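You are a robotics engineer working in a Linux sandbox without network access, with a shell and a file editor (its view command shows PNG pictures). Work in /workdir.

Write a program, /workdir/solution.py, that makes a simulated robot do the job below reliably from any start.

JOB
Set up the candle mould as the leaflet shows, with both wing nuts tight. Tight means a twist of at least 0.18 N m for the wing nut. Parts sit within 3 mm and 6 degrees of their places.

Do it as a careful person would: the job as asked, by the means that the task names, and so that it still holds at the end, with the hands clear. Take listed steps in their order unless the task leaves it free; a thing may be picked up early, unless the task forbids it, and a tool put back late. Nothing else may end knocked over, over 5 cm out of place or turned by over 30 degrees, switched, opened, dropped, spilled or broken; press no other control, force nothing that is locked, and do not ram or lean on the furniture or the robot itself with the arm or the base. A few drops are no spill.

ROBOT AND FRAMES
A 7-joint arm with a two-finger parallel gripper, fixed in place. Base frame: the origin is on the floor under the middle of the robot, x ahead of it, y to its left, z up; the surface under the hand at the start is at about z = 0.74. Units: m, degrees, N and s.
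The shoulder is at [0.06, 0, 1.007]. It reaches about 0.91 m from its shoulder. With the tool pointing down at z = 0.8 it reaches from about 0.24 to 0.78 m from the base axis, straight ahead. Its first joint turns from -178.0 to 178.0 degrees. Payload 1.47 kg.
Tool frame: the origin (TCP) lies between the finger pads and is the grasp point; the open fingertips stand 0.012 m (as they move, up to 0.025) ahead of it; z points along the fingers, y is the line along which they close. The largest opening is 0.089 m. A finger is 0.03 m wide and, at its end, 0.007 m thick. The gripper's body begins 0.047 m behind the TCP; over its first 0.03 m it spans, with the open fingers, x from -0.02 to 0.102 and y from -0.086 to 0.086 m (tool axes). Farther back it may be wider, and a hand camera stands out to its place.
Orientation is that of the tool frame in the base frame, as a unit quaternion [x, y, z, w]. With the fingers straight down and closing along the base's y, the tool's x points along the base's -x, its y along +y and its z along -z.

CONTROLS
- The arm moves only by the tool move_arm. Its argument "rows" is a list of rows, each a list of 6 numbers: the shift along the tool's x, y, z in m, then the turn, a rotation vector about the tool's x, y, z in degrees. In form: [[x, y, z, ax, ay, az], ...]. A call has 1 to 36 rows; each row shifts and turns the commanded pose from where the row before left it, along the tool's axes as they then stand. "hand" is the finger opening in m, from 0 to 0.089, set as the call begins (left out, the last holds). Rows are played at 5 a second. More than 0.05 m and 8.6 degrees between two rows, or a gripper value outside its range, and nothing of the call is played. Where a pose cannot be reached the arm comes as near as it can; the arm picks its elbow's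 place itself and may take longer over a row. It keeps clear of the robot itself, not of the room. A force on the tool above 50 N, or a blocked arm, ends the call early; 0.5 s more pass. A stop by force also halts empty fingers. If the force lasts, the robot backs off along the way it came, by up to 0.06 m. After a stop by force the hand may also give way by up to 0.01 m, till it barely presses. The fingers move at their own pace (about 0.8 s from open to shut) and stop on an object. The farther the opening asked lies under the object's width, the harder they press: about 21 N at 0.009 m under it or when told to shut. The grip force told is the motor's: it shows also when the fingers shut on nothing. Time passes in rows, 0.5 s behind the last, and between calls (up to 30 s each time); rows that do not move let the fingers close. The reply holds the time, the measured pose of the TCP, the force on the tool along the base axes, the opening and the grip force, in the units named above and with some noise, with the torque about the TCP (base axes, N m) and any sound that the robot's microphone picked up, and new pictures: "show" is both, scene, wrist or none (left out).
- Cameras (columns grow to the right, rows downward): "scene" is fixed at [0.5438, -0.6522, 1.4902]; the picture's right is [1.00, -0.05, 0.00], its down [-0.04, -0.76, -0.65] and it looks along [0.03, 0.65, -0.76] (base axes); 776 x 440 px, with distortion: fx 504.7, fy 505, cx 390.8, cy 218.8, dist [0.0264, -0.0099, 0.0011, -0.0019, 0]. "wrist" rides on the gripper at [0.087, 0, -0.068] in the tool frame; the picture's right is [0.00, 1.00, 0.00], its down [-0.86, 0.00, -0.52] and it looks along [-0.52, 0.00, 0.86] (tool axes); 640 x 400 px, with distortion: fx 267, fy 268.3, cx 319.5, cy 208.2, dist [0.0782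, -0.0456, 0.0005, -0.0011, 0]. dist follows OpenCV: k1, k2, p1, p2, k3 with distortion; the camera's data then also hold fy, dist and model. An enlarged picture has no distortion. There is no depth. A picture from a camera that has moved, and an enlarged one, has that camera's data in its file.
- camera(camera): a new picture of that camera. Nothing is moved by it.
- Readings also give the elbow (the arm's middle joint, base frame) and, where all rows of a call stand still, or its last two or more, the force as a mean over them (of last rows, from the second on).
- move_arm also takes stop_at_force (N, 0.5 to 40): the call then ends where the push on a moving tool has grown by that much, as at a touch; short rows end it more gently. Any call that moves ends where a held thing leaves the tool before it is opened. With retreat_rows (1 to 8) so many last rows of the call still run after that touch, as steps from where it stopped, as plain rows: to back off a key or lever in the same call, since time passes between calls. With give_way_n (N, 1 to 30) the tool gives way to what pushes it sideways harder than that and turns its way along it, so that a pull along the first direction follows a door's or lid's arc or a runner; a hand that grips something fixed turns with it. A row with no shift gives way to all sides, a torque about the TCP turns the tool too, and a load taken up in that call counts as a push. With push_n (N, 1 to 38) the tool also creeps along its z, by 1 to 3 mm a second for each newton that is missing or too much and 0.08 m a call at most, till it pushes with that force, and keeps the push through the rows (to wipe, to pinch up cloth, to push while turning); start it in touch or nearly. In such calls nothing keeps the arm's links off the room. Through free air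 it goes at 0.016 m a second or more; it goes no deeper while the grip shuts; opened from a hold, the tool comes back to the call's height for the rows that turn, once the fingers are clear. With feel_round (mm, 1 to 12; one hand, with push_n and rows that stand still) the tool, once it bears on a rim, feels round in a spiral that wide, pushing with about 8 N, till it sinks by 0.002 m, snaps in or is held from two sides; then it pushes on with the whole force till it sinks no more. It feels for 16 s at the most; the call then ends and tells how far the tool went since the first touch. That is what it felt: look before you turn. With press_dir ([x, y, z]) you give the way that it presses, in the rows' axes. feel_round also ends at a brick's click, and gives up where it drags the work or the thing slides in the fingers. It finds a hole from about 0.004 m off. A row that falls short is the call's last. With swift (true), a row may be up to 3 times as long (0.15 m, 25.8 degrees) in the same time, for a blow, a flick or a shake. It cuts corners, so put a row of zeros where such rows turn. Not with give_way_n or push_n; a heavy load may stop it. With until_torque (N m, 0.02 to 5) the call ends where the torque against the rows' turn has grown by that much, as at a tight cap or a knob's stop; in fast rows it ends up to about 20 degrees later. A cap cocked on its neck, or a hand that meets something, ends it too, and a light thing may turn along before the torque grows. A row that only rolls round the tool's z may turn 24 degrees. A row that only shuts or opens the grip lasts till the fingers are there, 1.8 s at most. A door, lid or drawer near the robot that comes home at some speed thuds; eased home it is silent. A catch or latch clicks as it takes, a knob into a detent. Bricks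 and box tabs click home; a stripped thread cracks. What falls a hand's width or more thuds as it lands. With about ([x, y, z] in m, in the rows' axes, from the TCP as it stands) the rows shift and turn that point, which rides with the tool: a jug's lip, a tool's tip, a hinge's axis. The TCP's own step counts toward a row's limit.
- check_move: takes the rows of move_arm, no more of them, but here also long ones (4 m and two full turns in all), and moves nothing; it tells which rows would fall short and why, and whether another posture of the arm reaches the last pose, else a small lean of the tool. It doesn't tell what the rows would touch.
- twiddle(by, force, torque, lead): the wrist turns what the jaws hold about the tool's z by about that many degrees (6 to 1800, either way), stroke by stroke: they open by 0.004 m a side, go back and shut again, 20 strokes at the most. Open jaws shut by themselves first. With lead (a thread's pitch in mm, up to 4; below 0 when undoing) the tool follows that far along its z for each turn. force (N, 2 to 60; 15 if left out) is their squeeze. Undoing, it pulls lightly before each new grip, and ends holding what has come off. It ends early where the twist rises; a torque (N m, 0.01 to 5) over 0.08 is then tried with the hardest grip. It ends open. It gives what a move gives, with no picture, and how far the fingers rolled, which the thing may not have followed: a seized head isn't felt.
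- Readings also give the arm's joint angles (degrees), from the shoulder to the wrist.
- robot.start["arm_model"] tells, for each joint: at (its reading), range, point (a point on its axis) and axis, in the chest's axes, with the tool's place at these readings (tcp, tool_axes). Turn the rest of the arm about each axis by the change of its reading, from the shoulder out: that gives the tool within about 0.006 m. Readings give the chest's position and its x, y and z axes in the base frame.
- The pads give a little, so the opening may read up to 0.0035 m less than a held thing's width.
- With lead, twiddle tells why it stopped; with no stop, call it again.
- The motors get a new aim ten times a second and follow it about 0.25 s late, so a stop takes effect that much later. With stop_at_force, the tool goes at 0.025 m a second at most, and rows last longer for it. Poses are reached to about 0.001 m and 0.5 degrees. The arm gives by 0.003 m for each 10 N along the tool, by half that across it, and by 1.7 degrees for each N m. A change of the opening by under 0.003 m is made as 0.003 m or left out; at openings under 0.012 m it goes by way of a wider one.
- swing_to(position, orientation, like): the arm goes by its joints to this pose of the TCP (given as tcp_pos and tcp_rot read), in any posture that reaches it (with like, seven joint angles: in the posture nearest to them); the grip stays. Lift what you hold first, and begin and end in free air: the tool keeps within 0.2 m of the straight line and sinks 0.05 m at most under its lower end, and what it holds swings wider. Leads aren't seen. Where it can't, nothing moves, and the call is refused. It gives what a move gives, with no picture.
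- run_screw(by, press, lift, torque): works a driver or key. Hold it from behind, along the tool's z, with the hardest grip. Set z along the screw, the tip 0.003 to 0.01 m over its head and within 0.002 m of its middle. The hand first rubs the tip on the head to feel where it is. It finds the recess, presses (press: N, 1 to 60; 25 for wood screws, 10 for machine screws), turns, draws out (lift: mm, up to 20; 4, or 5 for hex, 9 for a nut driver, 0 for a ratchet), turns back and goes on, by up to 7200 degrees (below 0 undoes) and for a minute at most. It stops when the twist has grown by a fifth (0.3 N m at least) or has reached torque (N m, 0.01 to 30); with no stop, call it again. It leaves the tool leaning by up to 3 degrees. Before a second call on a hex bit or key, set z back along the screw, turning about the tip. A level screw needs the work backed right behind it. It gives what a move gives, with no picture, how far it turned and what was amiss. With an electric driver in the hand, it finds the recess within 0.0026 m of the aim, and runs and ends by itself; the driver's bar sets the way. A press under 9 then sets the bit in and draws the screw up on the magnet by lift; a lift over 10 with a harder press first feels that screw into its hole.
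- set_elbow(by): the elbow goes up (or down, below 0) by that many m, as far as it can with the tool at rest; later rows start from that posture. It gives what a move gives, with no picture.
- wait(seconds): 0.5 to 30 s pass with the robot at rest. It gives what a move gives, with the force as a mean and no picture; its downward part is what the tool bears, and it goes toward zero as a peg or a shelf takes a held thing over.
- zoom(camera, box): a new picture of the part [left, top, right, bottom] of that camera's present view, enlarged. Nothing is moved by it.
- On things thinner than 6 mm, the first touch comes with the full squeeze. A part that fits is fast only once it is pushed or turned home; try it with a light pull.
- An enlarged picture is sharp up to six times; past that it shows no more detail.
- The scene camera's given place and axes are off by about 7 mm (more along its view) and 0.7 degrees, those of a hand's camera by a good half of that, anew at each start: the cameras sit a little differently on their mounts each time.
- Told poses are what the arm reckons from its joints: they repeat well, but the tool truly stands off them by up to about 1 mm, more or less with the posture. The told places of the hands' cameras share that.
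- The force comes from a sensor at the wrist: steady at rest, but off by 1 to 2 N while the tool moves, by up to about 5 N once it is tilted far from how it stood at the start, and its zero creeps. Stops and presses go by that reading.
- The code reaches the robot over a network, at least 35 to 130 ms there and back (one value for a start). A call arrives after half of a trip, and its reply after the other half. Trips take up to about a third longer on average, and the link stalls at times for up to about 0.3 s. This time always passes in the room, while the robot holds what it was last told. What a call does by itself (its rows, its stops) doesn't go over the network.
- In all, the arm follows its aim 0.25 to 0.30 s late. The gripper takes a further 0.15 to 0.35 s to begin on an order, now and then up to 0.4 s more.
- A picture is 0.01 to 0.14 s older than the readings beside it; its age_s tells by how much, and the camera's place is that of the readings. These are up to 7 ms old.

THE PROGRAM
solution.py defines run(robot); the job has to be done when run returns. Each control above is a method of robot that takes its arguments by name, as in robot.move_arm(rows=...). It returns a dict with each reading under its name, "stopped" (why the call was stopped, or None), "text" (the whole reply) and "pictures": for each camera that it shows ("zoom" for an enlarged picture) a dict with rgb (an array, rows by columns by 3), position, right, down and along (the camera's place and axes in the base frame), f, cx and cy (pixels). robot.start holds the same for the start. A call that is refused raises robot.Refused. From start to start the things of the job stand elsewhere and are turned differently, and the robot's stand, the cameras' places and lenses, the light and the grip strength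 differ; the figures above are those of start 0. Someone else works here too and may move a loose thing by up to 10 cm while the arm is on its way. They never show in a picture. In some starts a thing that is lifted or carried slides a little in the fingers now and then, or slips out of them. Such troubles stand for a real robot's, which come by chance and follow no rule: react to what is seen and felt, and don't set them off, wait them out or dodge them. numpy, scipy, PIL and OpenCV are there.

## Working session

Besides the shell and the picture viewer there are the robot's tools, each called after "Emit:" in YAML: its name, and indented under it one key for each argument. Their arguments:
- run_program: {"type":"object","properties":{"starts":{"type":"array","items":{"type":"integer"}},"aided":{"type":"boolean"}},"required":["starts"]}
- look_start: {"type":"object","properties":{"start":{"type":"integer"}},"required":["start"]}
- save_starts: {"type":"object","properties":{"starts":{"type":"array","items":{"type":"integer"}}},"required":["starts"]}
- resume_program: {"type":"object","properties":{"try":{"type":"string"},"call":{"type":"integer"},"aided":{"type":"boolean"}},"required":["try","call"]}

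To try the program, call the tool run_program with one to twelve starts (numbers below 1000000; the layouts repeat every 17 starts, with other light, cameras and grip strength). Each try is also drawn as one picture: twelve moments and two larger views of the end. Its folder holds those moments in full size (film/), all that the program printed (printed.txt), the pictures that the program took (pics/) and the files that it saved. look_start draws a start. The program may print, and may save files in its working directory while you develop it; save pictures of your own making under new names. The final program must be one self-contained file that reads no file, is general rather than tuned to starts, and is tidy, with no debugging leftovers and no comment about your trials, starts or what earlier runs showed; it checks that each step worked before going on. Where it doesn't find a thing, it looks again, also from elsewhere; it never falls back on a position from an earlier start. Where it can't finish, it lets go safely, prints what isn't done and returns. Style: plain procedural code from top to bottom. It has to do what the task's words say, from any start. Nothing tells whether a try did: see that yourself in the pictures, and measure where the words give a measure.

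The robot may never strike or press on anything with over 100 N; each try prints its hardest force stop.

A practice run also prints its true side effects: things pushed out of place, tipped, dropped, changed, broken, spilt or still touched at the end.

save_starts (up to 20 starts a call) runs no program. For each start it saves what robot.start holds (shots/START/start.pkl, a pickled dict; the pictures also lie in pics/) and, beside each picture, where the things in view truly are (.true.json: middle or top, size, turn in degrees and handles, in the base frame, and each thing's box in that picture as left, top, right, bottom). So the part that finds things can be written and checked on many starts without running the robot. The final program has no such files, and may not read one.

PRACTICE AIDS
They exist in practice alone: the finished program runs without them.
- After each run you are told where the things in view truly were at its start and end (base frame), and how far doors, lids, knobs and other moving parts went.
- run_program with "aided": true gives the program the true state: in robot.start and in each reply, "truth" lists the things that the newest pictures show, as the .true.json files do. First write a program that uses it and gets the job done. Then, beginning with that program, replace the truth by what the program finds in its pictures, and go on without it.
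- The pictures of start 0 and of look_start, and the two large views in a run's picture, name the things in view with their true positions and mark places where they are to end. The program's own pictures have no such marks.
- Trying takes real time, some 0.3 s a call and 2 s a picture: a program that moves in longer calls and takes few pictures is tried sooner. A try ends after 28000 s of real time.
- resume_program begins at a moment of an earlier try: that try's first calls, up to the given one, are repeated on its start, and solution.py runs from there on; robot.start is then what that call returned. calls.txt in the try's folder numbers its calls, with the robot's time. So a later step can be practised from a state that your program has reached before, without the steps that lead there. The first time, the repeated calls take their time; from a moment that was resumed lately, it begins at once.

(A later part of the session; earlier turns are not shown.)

```bash
cd /workdir && grep -n "" runs/022_start120/log.txt | sed -n '/insert bridge/,$p' | cut -c1-230 | head -120
```

```text
232: 204  362.4  > insert bridge T[  0.   0. 111.] tilt0.0 yaw180.0
233: 205  368.0    < travel T[604.7   0.1 937.6] tilt179.9 yaw-90.1 = None z938.2 err[-0.1  0.1  0.5] F[0.1, -0.5, -1.2] w0.0199 g28.2 J[0, 15, 0, 102, 0, 62, 89]
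234: 206  368.0    < measure_load pic59 = True pic59 share 0.85 d[ 0.  -0.1  0. ] r[-0. -0.  0.] T[604.6  -0.6 911.1] tilt0.4 yaw90.3 held [ 0.8 -0.  27.1] vs plan [ 0.8 -0.  -0.9] [-0.3  0.1 -0.1]
235: 206  368.0    refresh base pic59 share 0.82 d[ 0.1 -0.   0.1] r[-0.  -0.  -0.1] T[604.6  -0.2 739.4] tilt0.2 yaw-90.0
236: 208  369.3    < measure_load pic60 = True pic60 share 0.90 d[-0.  0. -0.] r[-0.  0.  0.] T[604.2   0.1 889.9] tilt0.2 yaw89.8 held [ 0.6  0.3 27.5] vs plan [ 0.6  0.3 -0.5] [-0.2 -0.  -0.1]
237: 208  369.3    refresh base pic60 share 0.83 d[-0.2 -0.1  0.2] r[-0.  0. -0.] T[604.4  -0.2 739.6] tilt0.2 yaw-90.1
238: 210  376.6    < sink 0.0330 4 0.0015 = True z877.7 err[0.5 0.3 0. ] F[-0.3, -0.4, -0.1] w0.0199 g27.9 J[0, 19, 0, 106, 0, 53, 90]
239: 211  378.3    < set_hand 0.0360 = None z877.7 err[0.5 0.3 0. ] F[0.0, -0.5, -0.4] w0.0355 g0.0 J[0, 19, 0, 106, 0, 53, 90]
240: 213  379.7  refresh base pic61 share 0.78 d[-0.1 -0.   0. ] r[-0.  0.  0.] T[604.3  -0.3 739.6] tilt0.2 yaw-90.0
241: 213  379.7  refresh bridge pic61 share 0.89 d[ 0.6 -0.1 -0.1] r[-0.1  0.6 -0.1] T[605.2  -0.5 850.5] tilt0.7 yaw89.9
242: 213  379.7  refresh bridge pic61 share 0.89 d[ 0.  -0.   0.1] r[-0. -0. -0.] T[605.2  -0.5 850.5] tilt0.7 yaw89.9
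243: 213  379.7  < look_over bridge = True [0.0007 -0.0001 0.5706]
244: 213  379.7  > pick first nut {'heading': -90.0, 'width': 0.04, 'skew': 0.0, 'cost': 0.352, 'final': 1.0, 'total': 2.047}
245: 215  384.4    < travel T[ 473.4 -128.5  817. ] tilt160.4 yaw-122.6 = None z816.5 err[-0.5 -0.3 -0.4] F[0.1, 0.1, 0.0] w0.0503 g0.0 J[-13, 7, -10, 137, 35, 37, 69]
246: 216  384.4    refresh first nut pic62 share 0.87 d[-0.   0.3  0.1] r[0.6 0.3 0.1] T[ 480.5 -117.4  747.3] tilt89.9 yaw-32.6
247: 216  384.4    refresh first nut pic62 share 0.87 d[ 0.  0. -0.] r[0.  0.1 0. ] T[ 480.5 -117.4  747.3] tilt89.9 yaw-32.6
248: 218  387.6    < sink 0.0260 6 0.0050 = False z771.2 err[ 0.4 -0.1  0.2] F[0.3, 0.2, -0.2] w0.0503 g0.1 J[-14, 14, -8, 136, 42, 32, 62]
249: 219  389.7    < sink 0.0100 2.5000 0.0010 = True z766.1 err[ 0.7 -0.5  0. ] F[0.1, 0.0, 0.4] w0.0503 g0.0 J[-14, 15, -8, 136, 43, 32, 62]
250: 220  391.4    < set_hand 0.0280 = None z767.5 err[ 0.4 -0.8  1.4] F[-0.8, 0.4, 3.7] w0.0401 g28.1 J[-14, 15, -8, 136, 43, 32, 62]
251: 221  393.4  < pick = True 
252: 221  393.4  > insert first nut T[-119.    0.  131.] tilt0.0 yaw90.0
253: 222  398.1    < travel T[604.6 138.8 924.2] tilt109.8 yaw-89.1 = None z924.6 err[ 0.  -0.1  0.4] F[0.4, -1.2, -0.5] w0.0401 g28.0 J[35, 51, 1, 65, -54, 109, 131]
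254: 223  398.1    < measure_load pic63 = True pic63 share 0.66 d[0. 0. 0.] r[ 0.1 -0.2  0.2] T[604.2 119.1 911.1] tilt2.6 yaw0.8 held [-6.   0.5 23.1] vs plan [-0.5  0.5  0.1] [ 0.8 -2.6 -0.4]
255: 223  398.1    refresh base pic63 share 0.79 d[-0.5 -0.1 -0. ] r[-0.   0.  -0.2] T[603.8  -0.3 739.6] tilt0.2 yaw-90.2
256: 223  398.1    < centre_on_stud first nut [pic63] = None pic63 share 0.65 d[-0.   0.1 -0. ] r[-0. -0.  0.] T[604.2 118.7 739.6] tilt0.2 yaw-90.2
257: 225  399.5    < measure_load pic64 = True pic64 share 0.73 d[0.  0.1 0.1] r[-0.2  0.1  0.2] T[604.5 118.3 899.5] tilt0.8 yaw0.6 held [-5.6 -0.  23. ] vs plan [-0.1 -0.   0. ] [ 1.4 -1.7 -0.7]
258: 225  399.5    refresh base pic64 share 0.79 d[ 0.4 -0.   0.1] r[-0. -0.  0.] T[604.2  -0.3 739.6] tilt0.1 yaw-90.2
259: 225  399.5    < centre_on_stud first nut [pic63 pic64] = None pic64 share 0.69 d[-0.  0. -0.] r[-0. -0.  0.] T[604.6 118.7 739.6] tilt0.1 yaw-90.2
260: 227  404.4    < sink 0.0130 4 0.0015 = True z883.3 err[-0.3 -0.   0. ] F[0.4, -1.0, -0.2] w0.0401 g28.0 J[35, 58, 0, 62, -53, 109, 133]
261: 228  405.8    < set_hand 0.0505 = None z883.3 err[-0.3 -0.   0. ] F[0.2, -0.9, -0.5] w0.0503 g0.1 J[35, 58, 0, 62, -53, 109, 133]
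262: 230  407.2  refresh base pic65 share 0.75 d[-0.5 -0.1  0.3] r[0.  0.  0.1] T[603.7  -0.3 739.9] tilt0.2 yaw-90.1
263: 230  407.2  refresh first nut pic65 share 0.76 d[ 0.   0.3 -0.1] r[ 0.5  0.6 -1.3] T[604.3 118.9 871. ] tilt0.9 yaw-1.3
264: 230  407.2  refresh first nut pic65 share 0.76 d[-0. -0. -0.] r[ 0.   0.1 -0.1] T[604.3 118.9 870.9] tilt1.0 yaw-1.5
265: 230  407.2  < look_over first nut = True [0.0003 -0.0000 0.8670]
266: 230  407.2  > pick second nut {'heading': -90.0, 'width': 0.04, 'skew': -4.0, 'cost': 4.065, 'final': 0.0, 'total': 4.463}
267: 232  417.9    < travel T[ 629.9 -480.   818.8] tilt159.3 yaw58.4 = None z818.1 err[-0.4  0.3 -0.6] F[0.3, -0.7, -0.7] w0.0503 g0.0 J[-41, 70, 22, 35, -43, 74, -81]
268: 233  417.9    refresh second nut pic66 share 0.83 d[ 0.4 -0.4 -0. ] r[ 0.4  0.4 -0.7] T[ 624.8 -492.2  747.3] tilt90.1 yaw147.9
269: 233  417.9    refresh second nut pic66 share 0.83 d[-0. -0. -0.] r[ 0.  0. -0.] T[ 624.8 -492.2  747.3] tilt90.1 yaw147.9
270: 235  421.0    < sink 0.0260 6 0.0050 = False z772.7 err[-0.5 -0.2  0. ] F[-0.3, -1.2, -0.8] w0.0503 g0.0 J[-40, 77, 21, 30, -42, 72, -81]
271: 236  423.6    < sink 0.0100 2.5000 0.0010 = True z767.7 err[-0.6  0.1  0. ] F[-0.4, -0.7, -0.5] w0.0503 g0.4 J[-39, 77, 20, 29, -42, 72, -81]
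272: 237  425.2    < set_hand 0.0280 = None z768.6 err[-0.5  0.1  0.9] F[-0.4, -0.7, 1.1] w0.0401 g28.3 J[-39, 77, 21, 29, -42, 72, -81]
273: 238  427.2  < pick = True 
274: 238  427.2  > set_down T[ 432.4 -348.5  747.2] tilt90.0 yaw138.0
275: 239  430.0    < travel T[ 440.  -338.2  793.6] tilt159.8 yaw48.2 = None z793.8 err[-0.3  0.4  0.2] F[0.3, -1.0, -0.8] w0.0401 g28.3 J[-58, 24, 24, 119, -44, 45, -51]
276: 240  430.0    < measure_load pic67 = True pic67 share 0.84 d[0.1 0.1 0. ] r[-0.  -0.1  0. ] T[ 432.6 -347.7  772.5] tilt90.1 yaw138.7 held [-4.2 -0.3 24.2] vs plan [ 0.5  0.2 -0.5] [-1.1 -0.3 -0. ]
277: 242  433.3    < sink 0.0400 3 = True z768.9 err[ 0.2 -0.2  0. ] F[-0.3, -1.6, -1.3] w0.0401 g28.2 J[-57, 28, 23, 118, -46, 44, -49]
278: 243  434.8    < set_hand 0.0505 = None z768.9 err[ 0.2 -0.2  0. ] F[-0.4, -1.7, -1.6] w0.0503 g0.0 J[-57, 28, 23, 118, -46, 44, -49]
279: 244  436.2  > pick second nut {'heading': -90.0, 'width': 0.04, 'skew': 0.0, 'cost': 0.35, 'final': 1.0, 'total': 1.967}
280: 245  437.8    < travel T[ 441.3 -339.2  817. ] tilt160.0 yaw48.0 = None z817.1 err[-0.3 -0.2  0.1] F[-0.2, -1.0, -1.0] w0.0503 g0.1 J[-58, 23, 25, 114, -38, 53, -56]
281: 246  437.8    refresh second nut pic68 share 0.83 d[ 1.6 -1.6  0.2] r[ 9.9 12.   0.6] T[ 434.2 -350.4  747.4] tilt90.6 yaw138.6
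282: 246  437.8    refresh second nut pic68 share 0.82 d[-0.   0.  -0.1] r[ 1.3  0.7 -0.8] T[ 434.1 -350.4  747.4] tilt90.1 yaw137.9
283: 246  437.8  < pick = False 
284: 246  437.8  > pick second nut {'heading': -90.0, 'width': 0.04, 'skew': -8.0, 'cost': 4.132, 'final': 0.0, 'total': 4.322}
285: 247  440.0    < travel T[ 444.3 -343.4  817.1] tilt171.1 yaw47.9 = None z817.4 err[-0.2 -0.3  0.2] F[-0.2, -0.6, -1.0] w0.0503 g0.2 J[-69, 29, 31, 106, -17, 58, -77]
286: 248  440.0    refresh second nut pic69 share 0.84 d[-0.2 -0.3 -0. ] r[ 0.4  0.3 -0.1] T[ 433.9 -350.6  747.3] tilt90.0 yaw137.8
287: 248  440.0    refresh second nut pic69 share 0.84 d[-0. -0. -0.] r[ 0.  0. -0.] T[ 433.9 -350.6  747.3] tilt90.0 yaw137.8
288: 250  443.1    < sink 0.0260 6 0.0050 = False z770.9 err[-0.5 -0.3 -0.1] F[-0.1, -0.7, -1.0] w0.0503 g0.1 J[-67, 34, 28, 106, -19, 53, -76]
289: 251  445.3    < sink 0.0100 2.5000 0.0010 = True z767.0 err[-0.4 -0.4  0. ] F[-0.5, -0.5, -0.3] w0.0503 g0.1 J[-67, 35, 28, 106, -20, 52, -75]
290: 252  446.7    < set_hand 0.0280 = None z767.7 err[-0.  -0.6  0.7] F[0.2, -1.2, 0.5] w0.0401 g27.7 J[-67, 35, 28, 106, -20, 53, -75]
291: 253  448.8  < pick = True 
292: 253  448.8  > set_down T[ 445.6 -334.   747.2] tilt90.0 yaw-42.0
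293: 254  455.1    < travel T[ 440.3 -344.6  792.7] tilt171.9 yaw-132.3 = None z791.4 err[ 0.3  0.  -1.1] F[-0.3, -1.1, -1.1] w0.0401 g27.6 J[-38, 27, -3, 108, 2, 52, 88]
294: 255  455.1    < measure_load pic70 = True pic70 share 0.85 d[ 0.  0. -0.] r[0. 0. 0.] T[ 446.4 -334.1  770.8] tilt90.1 yaw-41.9 held [-11.4  -0.2  20.9] vs plan [ 0.6 -0.5  0.9] [-1.   0.5 -0.4]
295: 257  458.3    < sink 0.0400 3 = True z768.0 err[0.7 0.2 0. ] F[-0.2, -0.4, -0.2] w0.0401 g27.8 J[-40, 29, -2, 110, 1, 46, 88]
296: 258  459.7    < set_hand 0.0505 = None z768.0 err[0.7 0.2 0. ] F[-0.2, -0.5, -0.4] w0.0503 g0.2 J[-40, 29, -2, 110, 1, 46, 88]
297: 259  461.2  > pick second nut {'heading': -90.0, 'width': 0.04, 'skew': 0.0, 'cost': 0.35, 'final': 1.0, 'total': 1.967}
298: 260  463.2    < travel T[ 437.5 -343.4  817. ] tilt160.0 yaw-132.0 = None z816.9 err[ 0.1  0.2 -0.1] F[0.2, 0.1, -0.1] w0.0503 g0.1 J[-52, 21, 3, 115, 25, 47, 65]
299: 261  463.2    refresh second nut pic71 share 0.84 d[-2.1  1.4  0.1] r[ -9.4 -11.5   0.9] T[ 444.1 -332.4  747.4] tilt90.5 yaw-41.2
300: 261  463.2    refresh second nut pic71 share 0.87 d[-0.  -0.2  0.1] r[-2.  -3.1 -1.4] T[ 444.  -332.6  747.5] tilt91.1 yaw-42.8
301: 261  463.2  < pick = False 
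302: 261  463.2  > pick second nut {'heading': -90.0, 'width': 0.04, 'skew': -8.0, 'cost': 5.08, 'final': 0.0, 'total': 5.274}
303: 262  465.4    < travel T[ 433.2 -339.4  818. ] tilt169.5 yaw-132.4 = None z817.9 err[ 0.1  0.3 -0.1] F[0.5, -0.2, -0.3] w0.0503 g0.0 J[-38, 13, -3, 130, 4, 25, 86]
304: 263  465.4    refresh second nut pic72 share 0.87 d[-0.4  0.3 -0.1] r[-0.5  0.2 -0.1] T[ 443.6 -332.3  747.4] tilt90.5 yaw-42.8
305: 263  465.4    refresh second nut pic72 share 0.87 d[-0.  0. -0.] r[-0. -0.  0.] T[ 443.6 -332.3  747.4] tilt90.5 yaw-42.8
306: 265  468.4    < sink 0.0260 6 0.0050 = False z771.9 err[ 0.7  0.3 -0.1] F[0.5, -0.2, 0.0] w0.0503 g0.1 J[-38, 20, -3, 130, 5, 18, 86]
307: 266  470.3    < sink 0.0100 2.5000 0.0010 = True z767.8 err[0.8 0.1 0. ] F[0.3, -0.1, 0.5] w0.0503 g0.1 J[-38, 21, -3, 130, 5, 17, 86]
308: 267  471.9    < set_hand 0.0280 = None z768.2 err[0.7 0.1 0.4] F[-0.1, 0.5, 1.1] w0.0401 g28.5 J[-38, 21, -3, 130, 5, 17, 86]
309: 268  474.0  < pick = True 
310: 268  474.0  > set_down T[ 408.4 -300.5  747.2] tilt90.0 yaw-42.0
311: 269  475.9    < travel T[ 403.3 -311.3  793. ] tilt171.9 yaw-131.9 = None z793.3 err[0.4 0.4 0.2] F[-0.1, -0.8, -1.3] w0.0401 g28.1 J[-36, 19, -5, 121, 2, 47, 88]
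312: 270  475.9    < measure_load pic73 = True pic73 share 0.86 d[ 0.  0. -0.] r[0.1 0.1 0.1] T[ 409.5 -299.9  771.7] tilt89.4 yaw-41.1 held [-11.9  -0.   21.9] vs plan [ 0.  -0.5  0.9] [-2.   0.8 -0.8]
313: 272  479.0    < sink 0.0400 3 = True z768.6 err[ 0.2 -0.2  0. ] F[0.0, -0.6, -0.1] w0.0401 g27.9 J[-37, 21, -5, 124, 4, 40, 87]
314: 273  480.5    < set_hand 0.0505 = None z768.6 err[ 0.2 -0.2  0. ] F[0.2, -0.6, -0.4] w0.0503 g0.1 J[-37, 21, -5, 124, 4, 40, 87]
315: 274  482.0  > pick second nut {'heading': -90.0, 'width': 0.04, 'skew': 0.0, 'cost': 0.347, 'final': 1.0, 'total': 1.964}
316: 275  484.0    < travel T[ 399.9 -310.5  817. ] tilt160.0 yaw-132.0 = None z816.9 err[ 0.4 -0.2 -0.1] F[0.4, -0.2, 0.0] w0.0503 g0.1 J[-47, 14, -2, 126, 29, 45, 60]
317: 276  484.0    refresh second nut pic74 share 0.85 d[-2.1  1.6  0.2] r[ -9.9 -11.6   0.7] T[ 406.5 -299.2  747.4] tilt90.3 yaw-41.3
318: 276  484.0    refresh second nut pic74 share 0.87 d[-0.1 -0.2  0.2] r[-1.5 -2.7 -1.2] T[ 406.4 -299.4  747.6] tilt90.9 yaw-42.7
319: 276  484.0  < pick = False 
320: 276  484.0  > pick second nut {'heading': -90.0, 'width': 0.04, 'skew': -8.0, 'cost': 5.02, 'final': 0.0, 'total': 5.214}
321: 277  486.2    < travel T[ 395.7 -306.3  817.9] tilt169.7 yaw-132.4 = None z818.4 err[ 0.3 -0.3  0.4] F[0.5, 0.1, -0.4] w0.0503 g0.0 J[-36, 6, -6, 140, 4, 22, 86]
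322: 278  486.2    refresh second nut pic75 share 0.86 d[-0.1 -0.1 -0.1] r[-0.6 -0.  -0.2] T[ 406.3 -299.5  747.5] tilt90.5 yaw-42.8
323: 278  486.2    refresh second nut pic75 share 0.86 d[ 0.  0. -0.] r[-0. -0.  0.] T[ 406.3 -299.4  747.5] tilt90.5 yaw-42.7
324: 280  489.3    < sink 0.0260 6 0.0050 = False z771.2 err[ 0.   0.1 -0.6] F[0.1, -0.3, -0.1] w0.0503 g0.0 J[-36, 13, -5, 141, 6, 14, 85]
325: 281  491.3    < sink 0.0100 2.5000 0.0010 = True z767.7 err[0.7 0.3 0. ] F[0.1, -0.3, 0.1] w0.0503 g0.1 J[-36, 14, -5, 141, 6, 13, 85]
326: 282  492.9    < set_hand 0.0280 = None z768.1 err[0.7 0.3 0.4] F[0.1, -0.1, 0.5] w0.0401 g27.8 J[-36, 14, -5, 141, 6, 13, 85]
327: 283  495.0  < pick = True 
328: 283  495.0  > set_down T[ 408.4 -300.5  747.2] tilt90.0 yaw-42.0
329: 284  496.9    < travel T[ 403.3 -311.1  792.9] tilt172.0 yaw-131.9 = None z792.7 err[-0.1  0.1 -0.2] F[-0.3, -0.6, -1.3] w0.0401 g28.4 J[-35, 19, -7, 121, 3, 46, 87]
330: 285  496.9    < measure_load pic76 = True pic76 share 0.84 d[ 0.  0. -0.] r[0.1 0.  0. ] T[ 408.6 -300.3  771.2] tilt89.7 yaw-41.0 held [-11.5   0.1  21.7] vs plan [ 0.5 -0.3  1. ] [-2.2  0.6 -0.7]
331: 287  500.0    < sink 0.0400 3 = True z768.3 err[-0.2  0.1  0. ] F[0.0, -0.7, -0.4] w0.0401 g28.0 J[-35, 21, -7, 124, 5, 40, 86]
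332: 288  501.5    < set_hand 0.0505 = None z768.3 err[-0.2  0.1  0. ] F[0.0, -0.6, -0.6] w0.0503 g0.0 J[-35, 21, -7, 124, 5, 40, 86]
333: 289  502.9  > pick second nut {'heading': -90.0, 'width': 0.04, 'skew': 0.0, 'cost': 0.347, 'final': 1.0, 'total': 1.964}
334: 290  504.9    < travel T[ 399.5 -310.   817. ] tilt160.0 yaw-132.0 = None z817.0 err[-0.5  0.5  0. ] F[-0.1, 0.1, 0.0] w0.0503 g0.1 J[-45, 13, -4, 127, 29, 45, 60]
335: 291  504.9    refresh second nut pic77 share 0.84 d[-1.8  1.5  0.1] r[ -9.6 -11.5   0.8] T[ 406.4 -298.8  747.4] tilt90.5 yaw-41.3
336: 291  504.9    refresh second nut pic77 share 0.85 d[-0.1 -0.1  0.1] r[-1.4 -1.6 -0.3] T[ 406.3 -298.9  747.4] tilt90.5 yaw-41.6
337: 291  504.9  < pick = False 
338: 291  504.9  > pick second nut {'heading': -90.0, 'width': 0.04, 'skew': -8.0, 'cost': 4.421, 'final': 0.0, 'total': 4.615}
339: 292  507.0    < travel T[ 396.1 -306.1  817.3] tilt171.0 yaw-131.5 = None z816.9 err[-0.2  0.4 -0.3] F[0.3, -0.4, -0.4] w0.0503 g0.1 J[-34, 6, -8, 139, 3, 24, 86]
340: 293  507.0    refresh second nut pic78 share 0.87 d[0.  0.1 0. ] r[-1.  -1.2 -1.1] T[ 406.4 -298.8  747.4] tilt90.5 yaw-42.8
341: 293  507.0    refresh second nut pic78 share 0.87 d[-0. -0.  0.] r[-0.  0.  0.] T[ 406.4 -298.8  747.5] tilt90.5 yaw-42.7
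342: 295  510.2    < sink 0.0260 6 0.0050 = False z770.9 err[ 0.4  0.1 -0.3] F[0.3, -0.4, -0.3] w0.0503 g0.1 J[-34, 14, -6, 141, 6, 14, 85]
343: 296  512.0    < sink 0.0100 2.5000 0.0010 = True z767.6 err[0.3 0.  0. ] F[0.6, -0.3, 0.1] w0.0503 g0.1 J[-34, 14, -6, 141, 7, 13, 84]
344: 297  513.4    < set_hand 0.0280 = None z768.1 err[0.3 0.  0.5] F[0.8, -0.4, 1.1] w0.0401 g27.7 J[-34, 14, -6, 141, 7, 13, 84]
345: 298  515.5  < pick = True 
346: 298  515.5  > set_down T[ 408.4 -300.5  747.2] tilt90.0 yaw-42.0
347: 299  517.4    < travel T[ 403.  -311.4  793. ] tilt171.8 yaw-131.9 = None z792.9 err[ 0.2  0.5 -0.1] F[-0.2, -1.2, -1.1] w0.0401 g28.0 J[-33, 19, -8, 121, 3, 47, 86]
348: 300  517.4    < measure_load pic79 = True pic79 share 0.83 d[ 0.  0. -0.] r[0. 0. 0.] T[ 409.  -299.6  771.6] tilt89.7 yaw-41.1 held [-12.3   0.1  21.5] vs plan [-0.3 -0.2  1.3] [-1.8  0.3 -0.8]
349: 302  520.5    < sink 0.0400 3 = True z768.5 err[-0.1  0.1  0. ] F[-0.3, -0.7, -0.5] w0.0401 g28.0 J[-33, 21, -8, 124, 5, 40, 86]
350: 303  521.9    < set_hand 0.0505 = None z768.5 err[-0.1  0.1  0. ] F[-0.4, -0.7, -0.8] w0.0503 g0.1 J[-33, 21, -8, 124, 5, 40, 86]
351: 304  523.3  > pick second nut {'heading': -90.0, 'width': 0.04, 'skew': 0.0, 'cost': 0.346, 'final': 1.0, 'total': 1.964}
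```

View /workdir/runs/022_start120/film.png

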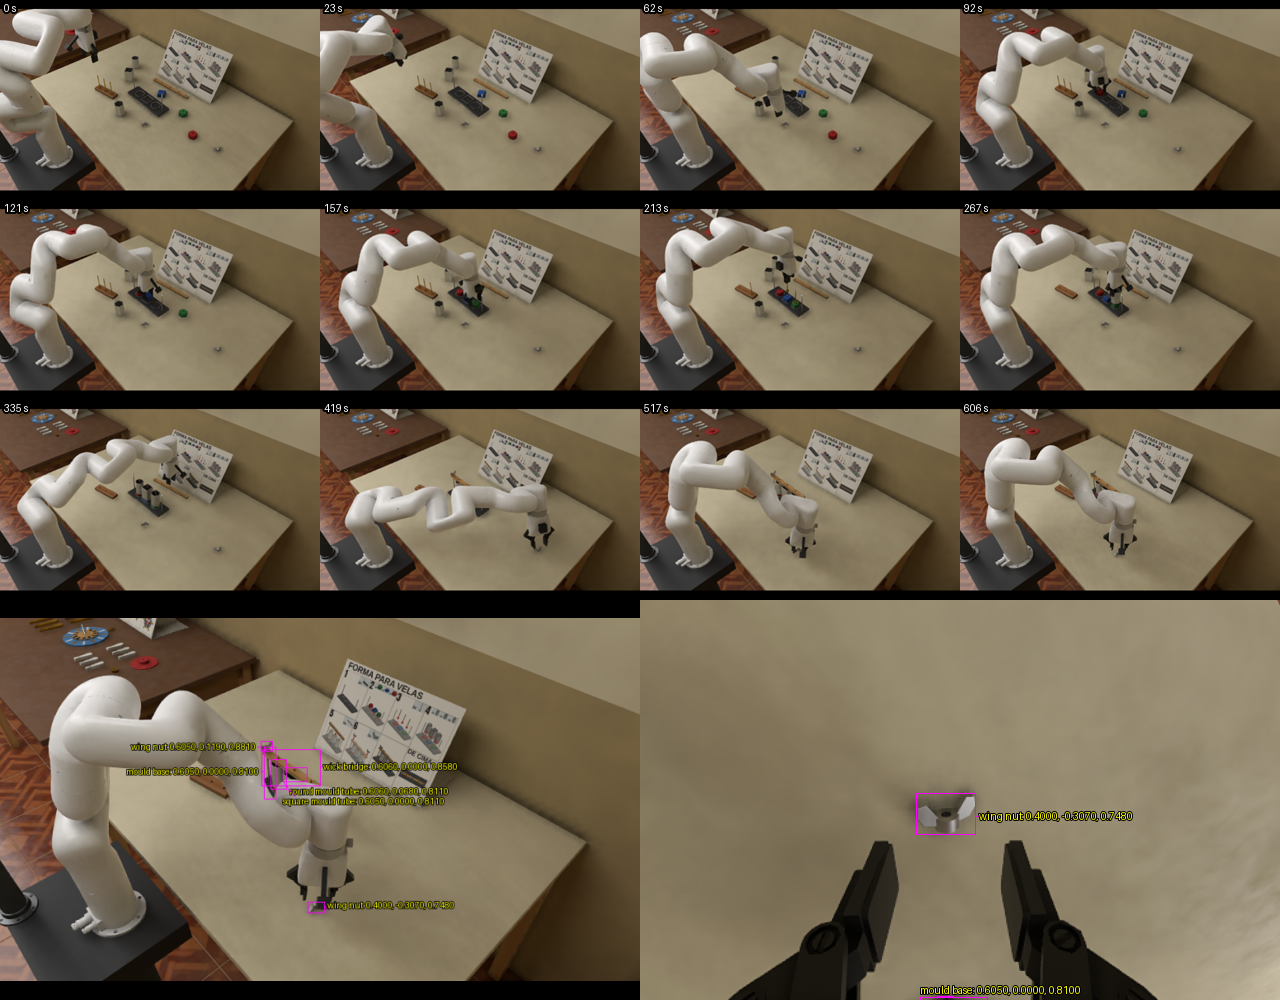

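```bash
cd /workdir && grep -n "" runs/022_start121/log.txt | sed -n '/look_over bridge/,$p' | cut -d: -f2- | cut -c1-210 | head -150
```

```text
 242  439.2  < look_over bridge = True [0.0007 -0.0003 0.6256]
 242  439.2  > pick first nut {'heading': -90.0, 'width': 0.04, 'skew': 0.0, 'cost': 0.382, 'final': 1.0, 'total': 2.057}
 244  447.4    < travel T[ 593.7 -315.6  817.4] tilt159.9 yaw-74.7 = None z817.3 err[ 0.7  0.1 -0.1] F[0.1, -0.3, -0.1] w0.0504 g0.1 J[-29, 54, -10, 59, 20, 83, 32]
 245  447.4    refresh first nut pic68 share 0.88 d[0.2 0.7 0.2] r[ 0.6 -1.1 -1.3] T[ 590.5 -302.2  747.8] tilt90.4 yaw14.0
 245  447.4    refresh first nut pic68 share 0.88 d[-0.1 -0.  -0. ] r[-0.5 -0.3  0.4] T[ 590.5 -302.2  747.8] tilt89.9 yaw14.4
 247  450.6    < sink 0.0260 6 0.0050 = False z771.1 err[ 0.6  0.3 -0.5] F[0.1, -0.1, -0.1] w0.0504 g0.1 J[-29, 55, -9, 64, 22, 76, 30]
 248  452.6    < sink 0.0100 2.5000 0.0010 = True z767.2 err[0.6 0.1 0. ] F[0.1, 0.0, 0.8] w0.0504 g0.1 J[-29, 56, -9, 64, 22, 75, 30]
 249  454.0    < set_hand 0.0280 = None z768.4 err[ 1.  -0.2  1.2] F[-0.4, -0.5, 4.6] w0.04 g27.6 J[-29, 56, -9, 64, 22, 75, 30]
 250  456.1  < pick = True 
 250  456.1  > insert first nut T[-119.    0.  131.] tilt0.0 yaw105.0
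 251  461.9    < travel T[599.  189.3 924.3] tilt109.9 yaw-74.4 = None z924.3 err[0.9 0.3 0. ] F[0.3, -0.1, -0.1] w0.04 g28.6 J[58, 47, -25, 79, -44, 90, 124]
 252  461.9    < measure_load pic69 = True pic69 share 0.70 d[-0. -0. -0.] r[ 0.  0. -0.] T[605.1 169.9 911. ] tilt2.1 yaw14.5 held [-5.6  0.2 23.7] vs plan [-0.1  0.2  0.7] [-0.3 -2.1  0.9]
 252  461.9    refresh base pic69 share 0.77 d[-0.2 -0.3  0. ] r[-0.   0.  -0.2] T[604.5  50.  739.9] tilt0.1 yaw-90.0
 252  461.9    < centre_on_stud first nut [pic69] = None pic69 share 0.66 d[ 0.1 -0.   0. ] r[-0.  0. -0.] T[604.7 169.  739.9] tilt0.1 yaw-90.0
 254  463.3    < measure_load pic70 = True pic70 share 0.68 d[-0.   0.1  0.2] r[-0.3  0.1  0.2] T[605.5 169.2 899.3] tilt1.5 yaw15.8 held [-5.3  0.1 23.4] vs plan [0.2 0.1 0.4] [ 0.1 -1.  -0. ]
 254  463.3    refresh base pic70 share 0.79 d[-0.1  0.2 -0.1] r[-0.  0. -0.] T[604.5  50.2 739.8] tilt0.1 yaw-90.1
 254  463.3    < centre_on_stud first nut [pic69 pic70] = None pic70 share 0.70 d[0.1 0.  0. ] r[-0. -0. -0.] T[604.6 169.2 739.7] tilt0.1 yaw-90.1
 256  468.0    < sink 0.0130 4 0.0015 = True z883.6 err[0.3 0.  0. ] F[0.6, 0.5, 0.4] w0.04 g27.9 J[57, 52, -24, 78, -43, 89, 127]
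 257  469.4    < set_hand 0.0505 = None z883.6 err[0.2 0.  0. ] F[0.6, 0.5, 0.1] w0.0504 g0.1 J[57, 52, -24, 78, -43, 89, 127]
 259  470.9  refresh base pic71 share 0.81 d[ 0.2 -0.   0.1] r[ 0.  -0.   0.1] T[604.8  50.1 739.9] tilt0.1 yaw-90.0
 259  470.9  refresh first nut pic71 share 0.78 d[-0.   0.   0.2] r[ 0.3  0.6 -2.7] T[604.8 169.2 871.3] tilt0.7 yaw12.4
 259  470.9  refresh first nut pic71 share 0.78 d[ 0.  -0.  -0.2] r[0.7 0.1 0.6] T[604.8 169.2 871.1] tilt1.2 yaw13.0
 259  470.9  < look_over first nut = True [0.0000 0.0003 1.2341]
 259  470.9  > pick second nut {'heading': -90.0, 'width': 0.04, 'skew': 0.0, 'cost': 5.117, 'final': 0.0, 'total': 7.104}
 261  481.9    < travel T[ 556.9 -125.3  818.3] tilt140.5 yaw120.8 = None z818.7 err[0.6 0.  0.3] F[0.1, -0.1, 0.1] w0.0504 g0.1 J[-33, 44, 12, 81, 15, 86, -147]
 262  481.9    refresh second nut pic72 share 0.89 d[0.2 0.1 0. ] r[ 2.5 -3.1  0.2] T[ 560.8 -130.8  747.7] tilt89.9 yaw-150.1
 262  481.9    refresh second nut pic72 share 0.89 d[-0.   0.   0.1] r[ 0.1 -0.2 -0. ] T[ 560.8 -130.8  747.9] tilt89.9 yaw-150.1
 264  485.0    < sink 0.0260 6 0.0050 = False z772.9 err[ 0.3 -0.1  0.5] F[0.1, -0.1, 0.4] w0.0504 g0.0 J[-35, 47, 12, 84, 16, 80, -152]
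 265  486.9    < sink 0.0100 2.5000 0.0010 = True z769.6 err[0.3 0.  0. ] F[-0.1, 0.1, 0.4] w0.0504 g0.4 J[-35, 48, 12, 84, 16, 80, -153]
 266  488.6    < set_hand 0.0280 = None z770.2 err[ 0.4 -0.3  0.6] F[-0.4, -0.9, 1.5] w0.04 g27.9 J[-35, 48, 12, 83, 16, 80, -152]
 267  490.6  < pick = True 
 267  490.6  > set_down T[ 453.5 -238.5  747.7] tilt90.0 yaw150.0
 268  490.6    !! stopped in row 16: the held thing left the tool; the commanded pose is now the measured one ['heard: thud', 'stopped in row 16: the held thing left the tool; the commanded pose is now the meas
 268  494.5  PRINT trying again: the second nut slipped out of the fingers
 268  494.5  > seek second nut
 269  498.6    < travel T[ 404.1 -208.1  915.9] tilt160.0 yaw-31.2 = None z915.9 err[-0.3  0.1  0. ] F[0.6, 0.1, 0.0] w0.0276 g0.0 J[-48, -22, 18, 154, 14, 27, -10]
 270  498.6    < hints [pic73] second nut [ 314.6 -378.6] [594.6 -98.6] = [[ 436.6 -246.6  739.7] [ 466.6 -246.6  739.7] [ 464.6 -276.6  739.7]] 
 271  500.8    < travel T[ 410.6 -229.6  851.1] tilt175.0 yaw-33.2 = None z851.4 err[ 0.2 -0.8  0.3] F[0.2, 0.1, 0.2] w0.0276 g0.0 J[-54, -2, 21, 141, 1, 35, -1]
 272  500.8    < inspect second nut [ 436.6 -246.6  739.7] = True pic74 share 0.73 d[ 0.1  0.  -0. ] r[ 0.2 -0.8 -0.3] T[ 445.  -245.3  739.6] tilt0.8 yaw3.8
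 272  500.8  > pick second nut {'heading': -90.0, 'width': 0.04, 'skew': 0.0, 'cost': 0.013, 'final': 1.0, 'total': 0.025}
 273  504.6    < travel T[ 444.6 -245.4  820.5] tilt179.2 yaw-86.2 = None z820.8 err[-0.2  0.1  0.2] F[0.0, 0.2, 0.2] w0.0504 g0.0 J[-49, 10, 16, 131, -3, 38, 56]
 274  504.6    refresh second nut pic75 share 0.83 d[-0.2  0.2 -0. ] r[-0.   0.9 -0.2] T[ 444.9 -245.   739.6] tilt0.2 yaw3.6
 274  504.6    refresh second nut pic75 share 0.83 d[ 0.  0. -0.] r[ 0.4 -0.2  0.4] T[ 444.9 -245.   739.5] tilt0.6 yaw4.0
 276  507.9    < sink 0.0300 6 0.0050 = False z770.2 err[ 0.2 -0.1 -0.2] F[0.2, 0.1, 0.0] w0.0504 g0.0 J[-51, 18, 18, 131, -9, 31, 60]
 277  509.4    < set_hand 0.0280 = None z770.2 err[-0.  -0.1 -0.2] F[0.0, 0.0, 0.3] w0.04 g28.6 J[-51, 18, 18, 131, -9, 31, 60]
 278  511.5  < pick = True 
 278  511.5  > insert second nut T[119.   0. 131.] tilt0.0 yaw120.0
 279  515.4    < travel T[605.  -68.8 941.6] tilt179.8 yaw-60.3 = None z941.8 err[-0.5  0.5  0.1] F[0.4, 0.0, 0.2] w0.04 g27.8 J[-35, 18, 32, 100, -11, 64, 60]
 280  515.4    < measure_load pic76 = True pic76 share 0.86 d[-0.  0. -0.] r[-0. -0. -0.] T[604.6 -68.4 911.1] tilt1.3 yaw29.1 held [ 0.2 -0.1 30.7] vs plan [ 0.2 -0.1 -0.1] [-0.3  1.2  0.5]
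 280  515.4    refresh base pic76 share 0.81 d[0.3 0.1 0. ] r[ 0.   0.  -0.1] T[605.1  50.2 739.9] tilt0.1 yaw-90.1
 280  515.4    < centre_on_stud second nut [pic76] = None pic76 share 0.58 d[ 0.2 -0.4 -0. ] r[ 0. -0.  0.] T[605.2 -69.1 740. ] tilt0.1 yaw-90.1
 282  516.9    < measure_load pic77 = True pic77 share 0.89 d[-0.  0. -0.] r[-0. -0. -0.] T[604.9 -68.7 899.4] tilt0.2 yaw29.8 held [-0.1  0.4 30.9] vs plan [-0.1  0.4  0. ] [-0.3  1.1  0.4]
 282  516.9    refresh base pic77 share 0.83 d[-0.3  0.5 -0. ] r[ 0.   0.  -0.1] T[605.   50.4 739.9] tilt0.1 yaw-90.2
 282  516.9    < centre_on_stud second nut [pic76 pic77] = None pic77 share 0.64 d[ 0.3 -0.4 -0. ] r[ 0. -0. -0.] T[605.  -69.1 739.9] tilt0.1 yaw-90.2
 284  521.5    < sink 0.0130 4 0.0015 = True z901.8 err[0.4 0.5 0. ] F[0.5, -0.2, 0.6] w0.0396 g28.3 J[-35, 22, 31, 102, -11, 59, 60]
 285  522.9    < set_hand 0.0505 = None z901.8 err[0.4 0.5 0. ] F[0.2, -0.3, 0.3] w0.05 g0.0 J[-35, 22, 31, 102, -11, 59, 60]
 287  524.4  refresh base pic78 share 0.89 d[-0.7  0.2  0.1] r[0.  0.  0.2] T[604.7  50.1 739.9] tilt0.1 yaw-90.0
 287  524.4  refresh second nut pic78 share 0.80 d[-0.1  0.1 -0.3] r[ 0.4 -0.3 -1. ] T[604.8 -68.8 870.6] tilt0.5 yaw29.0
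 287  524.4  refresh second nut pic78 share 0.80 d[ 0. -0.  0.] r[-0.1 -0.  -0.1] T[604.8 -68.8 870.6] tilt0.4 yaw28.9
 287  524.4  < look_over second nut = True [0.0001 -0.0002 0.4218]
 287  524.4  > see_nut first nut
 289  529.1    < travel T[605.  169.1 930. ] tilt180.0 yaw17.2 = None z930.6 err[-0.5  0.7  0.5] F[0.3, -0.1, 0.1] w0.054 g0.1 J[-20, 28, 46, 94, -22, 66, 14]
 290  529.1    refresh base pic79 share 0.64 d[ 0.3  0.2 -0. ] r[ 0.   0.  -0.1] T[604.9  50.3 739.9] tilt0.1 yaw-90.1
 290  529.1    < centre_on_stud first nut [pic79] = None pic79 share 0.56 d[ 0.1 -0.1 -0. ] r[0. 0. 0.] T[605.1 169.2 739.9] tilt0.1 yaw-90.1
 290  529.1    < centre_on_stud first nut [pic79] = None pic79 share 0.58 d[-0.  -0.1  0. ] r[0. 0. 0.] T[605.1 169.1 739.9] tilt0.1 yaw-90.1
 290  529.1  < see_nut = [-86.8401 0.0064] pic79 share 0.58 d[-0.  -0.1  0. ] r[0. 0. 0.] T[605.1 169.1 739.9] tilt0.1 yaw-90.1
 290  529.1  > run_down first nut -86.8401 11
 293  534.2    < sink 0.0200 5 0.0040 = False z896.9 err[-0.4  0.2  0.5] F[0.1, 0.0, 0.2] w0.054 g0.1 J[-30, 38, 60, 96, -36, 66, -64]
 294  535.9    < set_hand 0.0280 = None z896.9 err[-0.3 -0.1  0.5] F[-0.5, -0.4, 0.5] w0.0396 g27.4 J[-30, 38, 60, 96, -36, 66, -64]
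 295  535.9    tq [0.07, 0.04, 0.01] [-1.7, 1.4, 0.4] 0.0396 99.4
 297  543.1    < set_hand 0.0280 = None z897.2 err[-0.3 -0.1  0.8] F[-1.2, -0.6, 0.7] w0.0396 g28.2 J[-31, 39, 61, 96, -37, 67, -66]
 298  543.1    tq [-0.01, 0.09, 0.0] [-1.6, 1.1, 1.0] 0.0396 99.7
 300  550.1    < set_hand 0.0280 = None z896.4 err[-0.3 -0.2 -0. ] F[-1.4, -1.3, 0.2] w0.0396 g28.1 J[-30, 38, 60, 96, -36, 67, -67]
 301  550.1    tq [-0.01, 0.05, -0.04] [-1.9, 1.2, 0.4] 0.0396 98.6
 303  557.1    < set_hand 0.0280 = None z897.3 err[-0.1 -0.3  0.9] F[-0.5, -0.5, 0.8] w0.04 g28.1 J[-31, 38, 61, 96, -36, 67, -67]
 304  557.1    tq [-0.02, 0.03, 0.03] [-2.6, 0.9, 2.9] 0.04 99.7
 306  564.2    < set_hand 0.0280 = None z897.5 err[-0.3  0.5  1.1] F[-1.2, -0.3, 0.9] w0.04 g27.4 J[-31, 38, 61, 96, -36, 67, -67]
 307  564.2    tq [0.04, 0.03, 0.02] [-0.3, -0.4, 3.4] 0.04 99.5
 309  571.2    < set_hand 0.0280 = None z897.3 err[-0.3  0.3  0.9] F[-0.7, -0.3, 1.0] w0.04 g27.7 J[-30, 38, 61, 96, -36, 66, -66]
 310  571.2    tq [-0.03, 0.03, 0.01] [0.6, 0.0, 0.6] 0.04 99.1
 312  578.6    < set_hand 0.0280 = None z897.1 err[-0.2  0.3  0.7] F[-1.6, -0.5, 0.9] w0.04 g27.8 J[-30, 38, 60, 96, -36, 67, -67]
 313  578.6    tq [0.01, 0.0, 0.03] [-2.0, 1.6, 0.8] 0.04 98.5
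 315  585.6    < set_hand 0.0280 = None z897.3 err[-0.2  0.2  0.9] F[-0.5, -1.4, 1.0] w0.04 g28.3 J[-30, 38, 61, 96, -36, 66, -67]
 316  585.6    tq [0.0, 0.04, 0.02] [-1.4, 1.2, 0.8] 0.04 99.2
 318  593.0    < set_hand 0.0280 = None z897.0 err[-0.3  0.2  0.6] F[-0.5, -0.1, 0.6] w0.04 g27.3 J[-30, 38, 61, 96, -36, 66, -67]
 319  593.0    tq [0.02, 0.08, 0.01] [0.3, -0.5, 3.2] 0.04 99.6
 321  600.4    < set_hand 0.0280 = None z897.5 err[-0.3 -0.4  1.1] F[0.1, -0.3, 1.0] w0.04 g28.1 J[-30, 38, 61, 96, -36, 66, -67]
 322  600.4    tq [0.03, 0.05, 0.03] [-1.8, 1.6, 3.4] 0.04 99.3
 324  607.7    < set_hand 0.0280 = None z896.9 err[-0.3  0.1  0.5] F[-2.1, -1.2, 1.1] w0.04 g27.8 J[-29, 37, 59, 96, -35, 66, -68]
 325  607.7    tq [-0.05, 0.01, -0.02] [-0.1, 0.5, 0.3] 0.04 99.2
 326  611.4    < set_hand 0.0540 = None z896.4 err[-0.5  0.4  0.5] F[-0.2, 0.3, 0.3] w0.0544 g0.0 J[-7, 25, 28, 98, -14, 59, 99]
 327  612.7  < run_down = None 
 327  612.7  > see_nut second nut
 328  617.2    < travel T[605.2 -69.  929.8] tilt180.0 yaw-7.2 = None z930.0 err[0.1 0.4 0.1] F[0.0, -0.3, 0.8] w0.0544 g0.1 J[-36, 19, 32, 101, -11, 62, 8]
 329  617.2    refresh base pic80 share 0.60 d[ 0. -0.  0.] r[-0.  0.  0.] T[605.   50.  739.9] tilt0.1 yaw-90.0
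 329  617.2    < centre_on_stud second nut [pic80] = None pic80 share 0.61 d[0. 0. 0.] r[ 0.  0. -0.] T[604.9 -68.9 739.9] tilt0.1 yaw-90.0
 329  617.2    < centre_on_stud second nut [pic80] = None pic80 share 0.62 d[0.  0.1 0. ] r[-0.  0.  0.] T[604.9 -68.9 739.9] tilt0.1 yaw-90.0
 329  617.2  < see_nut = [-126.0225 0.0062] pic80 share 0.62 d[0.  0.1 0. ] r[-0.  0.  0.] T[604.9 -68.9 739.9] tilt0.1 yaw-90.0
 329  617.2  > run_down second nut -126.0225 11
 332  622.7    < sink 0.0200 5 0.0040 = False z896.5 err[0.7 0.3 0.2] F[0.2, 0.2, 0.6] w0.0544 g0.1 J[-52, 28, 52, 103, -25, 60, -108]
 333  624.1    < set_hand 0.0280 = None z897.1 err[ 0.2 -0.1  0.8] F[-0.6, -0.4, 2.1] w0.0396 g27.9 J[-52, 28, 52, 103, -25, 61, -108]
 334  624.1    tq [-0.03, 0.0, 0.03] [-2.5, 0.8, 3.3] 0.0396 94.7
 336  631.7    < set_hand 0.0280 = None z895.7 err[-0.3  0.2 -0.5] F[-2.6, 0.3, 1.3] w0.0396 g27.2 J[-47, 25, 46, 103, -21, 59, -75]
 337  631.7    tq [0.04, -0.04, 0.01] [-2.6, 1.2, 0.8] 0.0396 94.6
 339  639.1    < set_hand 0.0280 = None z896.8 err[-0.1  0.7  0.6] F[-1.6, 0.4, 0.9] w0.0396 g28.4 J[-46, 25, 45, 104, -21, 59, -75]
 340  639.1    tq [0.0, -0.03, 0.0] [-0.5, -0.3, 0.3] 0.0396 94.1
 342  646.4    < set_hand 0.0280 = None z896.3 err[-0.4  0.1  0.1] F[-0.2, 0.1, 0.6] w0.0396 g27.9 J[-46, 25, 45, 103, -20, 59, -76]
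 343  646.4    tq [0.05, -0.03, 0.03] [-2.6, 1.7, 0.6] 0.0396 94.3
 345  653.6    < set_hand 0.0280 = None z896.0 err[-0.3  0.2 -0.2] F[-2.4, 0.3, 0.8] w0.0396 g28.1 J[-45, 25, 44, 103, -20, 59, -76]
 346  653.6    tq [0.0, -0.04, 0.03] [-2.9, 1.3, 0.8] 0.0396 94.5
 348  660.8    < set_hand 0.0280 = None z896.6 err[-0.   0.6  0.4] F[-0.6, 0.0, 0.5] w0.0396 g28.0 J[-46, 25, 45, 103, -20, 59, -76]
 349  660.8    tq [0.02, -0.01, 0.03] [-0.2, -0.2, 0.1] 0.0396 94.1
 351  668.0    < set_hand 0.0280 = None z897.0 err[-0.4 -0.1  0.8] F[-0.6, 0.1, 0.4] w0.0396 g28.0 J[-45, 24, 43, 104, -19, 58, -76]
 352  668.0    tq [-0.03, -0.04, 0.02] [-3.7, 1.1, 2.8] 0.0396 94.3
 354  675.6    < set_hand 0.0280 = None z896.5 err[-0.2 -0.2  0.3] F[-1.3, 0.1, 0.6] w0.0396 g27.8 J[-44, 24, 42, 103, -19, 59, -77]
 355  675.6    tq [0.01, 0.0, 0.02] [-2.5, 0.5, 0.3] 0.0396 94.0
 357  682.8    < set_hand 0.0280 = None z896.7 err[-0.2 -0.1  0.5] F[-2.7, 0.1, 0.8] w0.04 g27.7 J[-45, 25, 44, 103, -20, 59, -76]
 358  682.8    tq [-0.02, -0.02, 0.02] [-2.7, 1.4, 0.3] 0.04 93.7
 360  690.2    < set_hand 0.0280 = None z896.6 err[-0.   0.3  0.4] F[-2.4, 0.4, 1.3] w0.04 g28.4 J[-44, 24, 43, 104, -19, 58, -76]
 361  690.2    tq [0.0, 0.01, 0.01] [-0.6, 0.1, 2.4] 0.04 93.9
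 363  697.1    < set_hand 0.0280 = None z896.2 err[-0.1  0.4  0. ] F[-1.1, 0.2, 1.1] w0.04 g27.7 J[-44, 24, 42, 104, -19, 58, -77]
 364  697.1    tq [-0.04, -0.03, -0.01] [-0.2, 0.5, 0.4] 0.04 93.3
 365  700.9    < set_hand 0.0540 = None z895.7 err[-0.2  0.2  0. ] F[-0.2, 0.0, 0.4] w0.0544 g0.0 J[-19, 19, 13, 104, -5, 56, 93]
 366  702.2  < run_down = None 
 366  702.2  > see_nut first nut
 367  706.6    < travel T[605.4 169.1 929.9] tilt180.0 yaw17.2 = None z929.4 err[-0.   0.4 -0.4] F[-0.3, 0.0, 0.4] w0.0544 g0.0 J[-14, 25, 38, 95, -17, 65, 11]
 368  706.6    refresh base pic81 share 0.57 d[-0.1  0.1  0. ] r[ 0. -0.  0.] T[604.9  50.3 739.9] tilt0.1 yaw-90.0
 368  706.6    < centre_on_stud first nut [pic81] = None pic81 share 0.55 d[-0.2  0.   0. ] r[-0. -0. -0.] T[604.8 169.3 740. ] tilt0.1 yaw-90.0
 368  706.6    < centre_on_stud first nut [pic81] = None pic81 share 0.43 d[-0. -0.  0.] r[ 0. -0. -0.] T[604.7 169.2 740. ] tilt0.1 yaw-90.0
 368  706.6  PRINT trying again: the first nut is not on its stud
 368  706.6  > seek first nut
 369  709.2    < travel T[548.6 151.7 915.9] tilt160.0 yaw17.3 = None z915.8 err[-0.4 -0.6 -0.1] F[-0.2, 0.4, 0.4] w0.0544 g0.0 J[-26, 0, 43, 133, 0, 26, 0]
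 370  709.2    < hints [pic82] first nut [465.   29.2] [745.  309.2] = [[519.  229.2 739.7] [539.   41.2 739.7] [647.  183.2 739.7]] 
 371  711.6    < travel T[491.2 215.3 851.1] tilt175.0 yaw26.5 = None z850.5 err[ 0.5 -0.  -0.5] F[-0.1, 0.1, 0.6] w0.0544 g0.1 J[-17, 12, 44, 128, -13, 38, 9]
 372  711.6    < inspect first nut [519.  229.2 739.7] = False pic83 share 0.32 d[ 0.1  0.  -0. ] r[0.3 0.1 0. ] T[502.6 231.6 749.9] tilt106.7 yaw174.0
 373  714.9    < travel T[508.   38.6 851.1] tilt175.0 yaw4.9 = None z851.4 err[-0.  -0.1  0.3] F[-0.4, 0.3, 0.6] w0.0544 g0.0 J[-30, 3, 34, 135, -3, 36, 2]
 374  714.9    < inspect first nut [539.   41.2 739.7] = False pic84 share 0.18 d[ 0.2  0.  -0. ] r[ 0.1 -0.2 -0.2] T[550.5  53.  749.9] tilt106.8 yaw85.5
 375  721.4    < travel T[629.4 239.4 839.3] tilt160.0 yaw-72.7 = None z839.2 err[-0.3  0.3 -0. ] F[0.5, -0.1, 0.5] w0.0544 g0.1 J[9, 42, 27, 81, -40, 70, 122]
 376  721.4    < inspect first nut [647.  183.2 739.7] = True pic85 share 0.51 d[-0.  -0.5  0.1] r[-0.3 -0.9 -2. ] T[656.7 166.5 747.8] tilt90.9 yaw-90.6
 376  721.4  PRINT not finished: the first nut lies where the hand cannot take it
 376  721.4  PRINT calls 376 pics 86 cpu 45 time 721.4 ['first nut'] [0, 0]
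```

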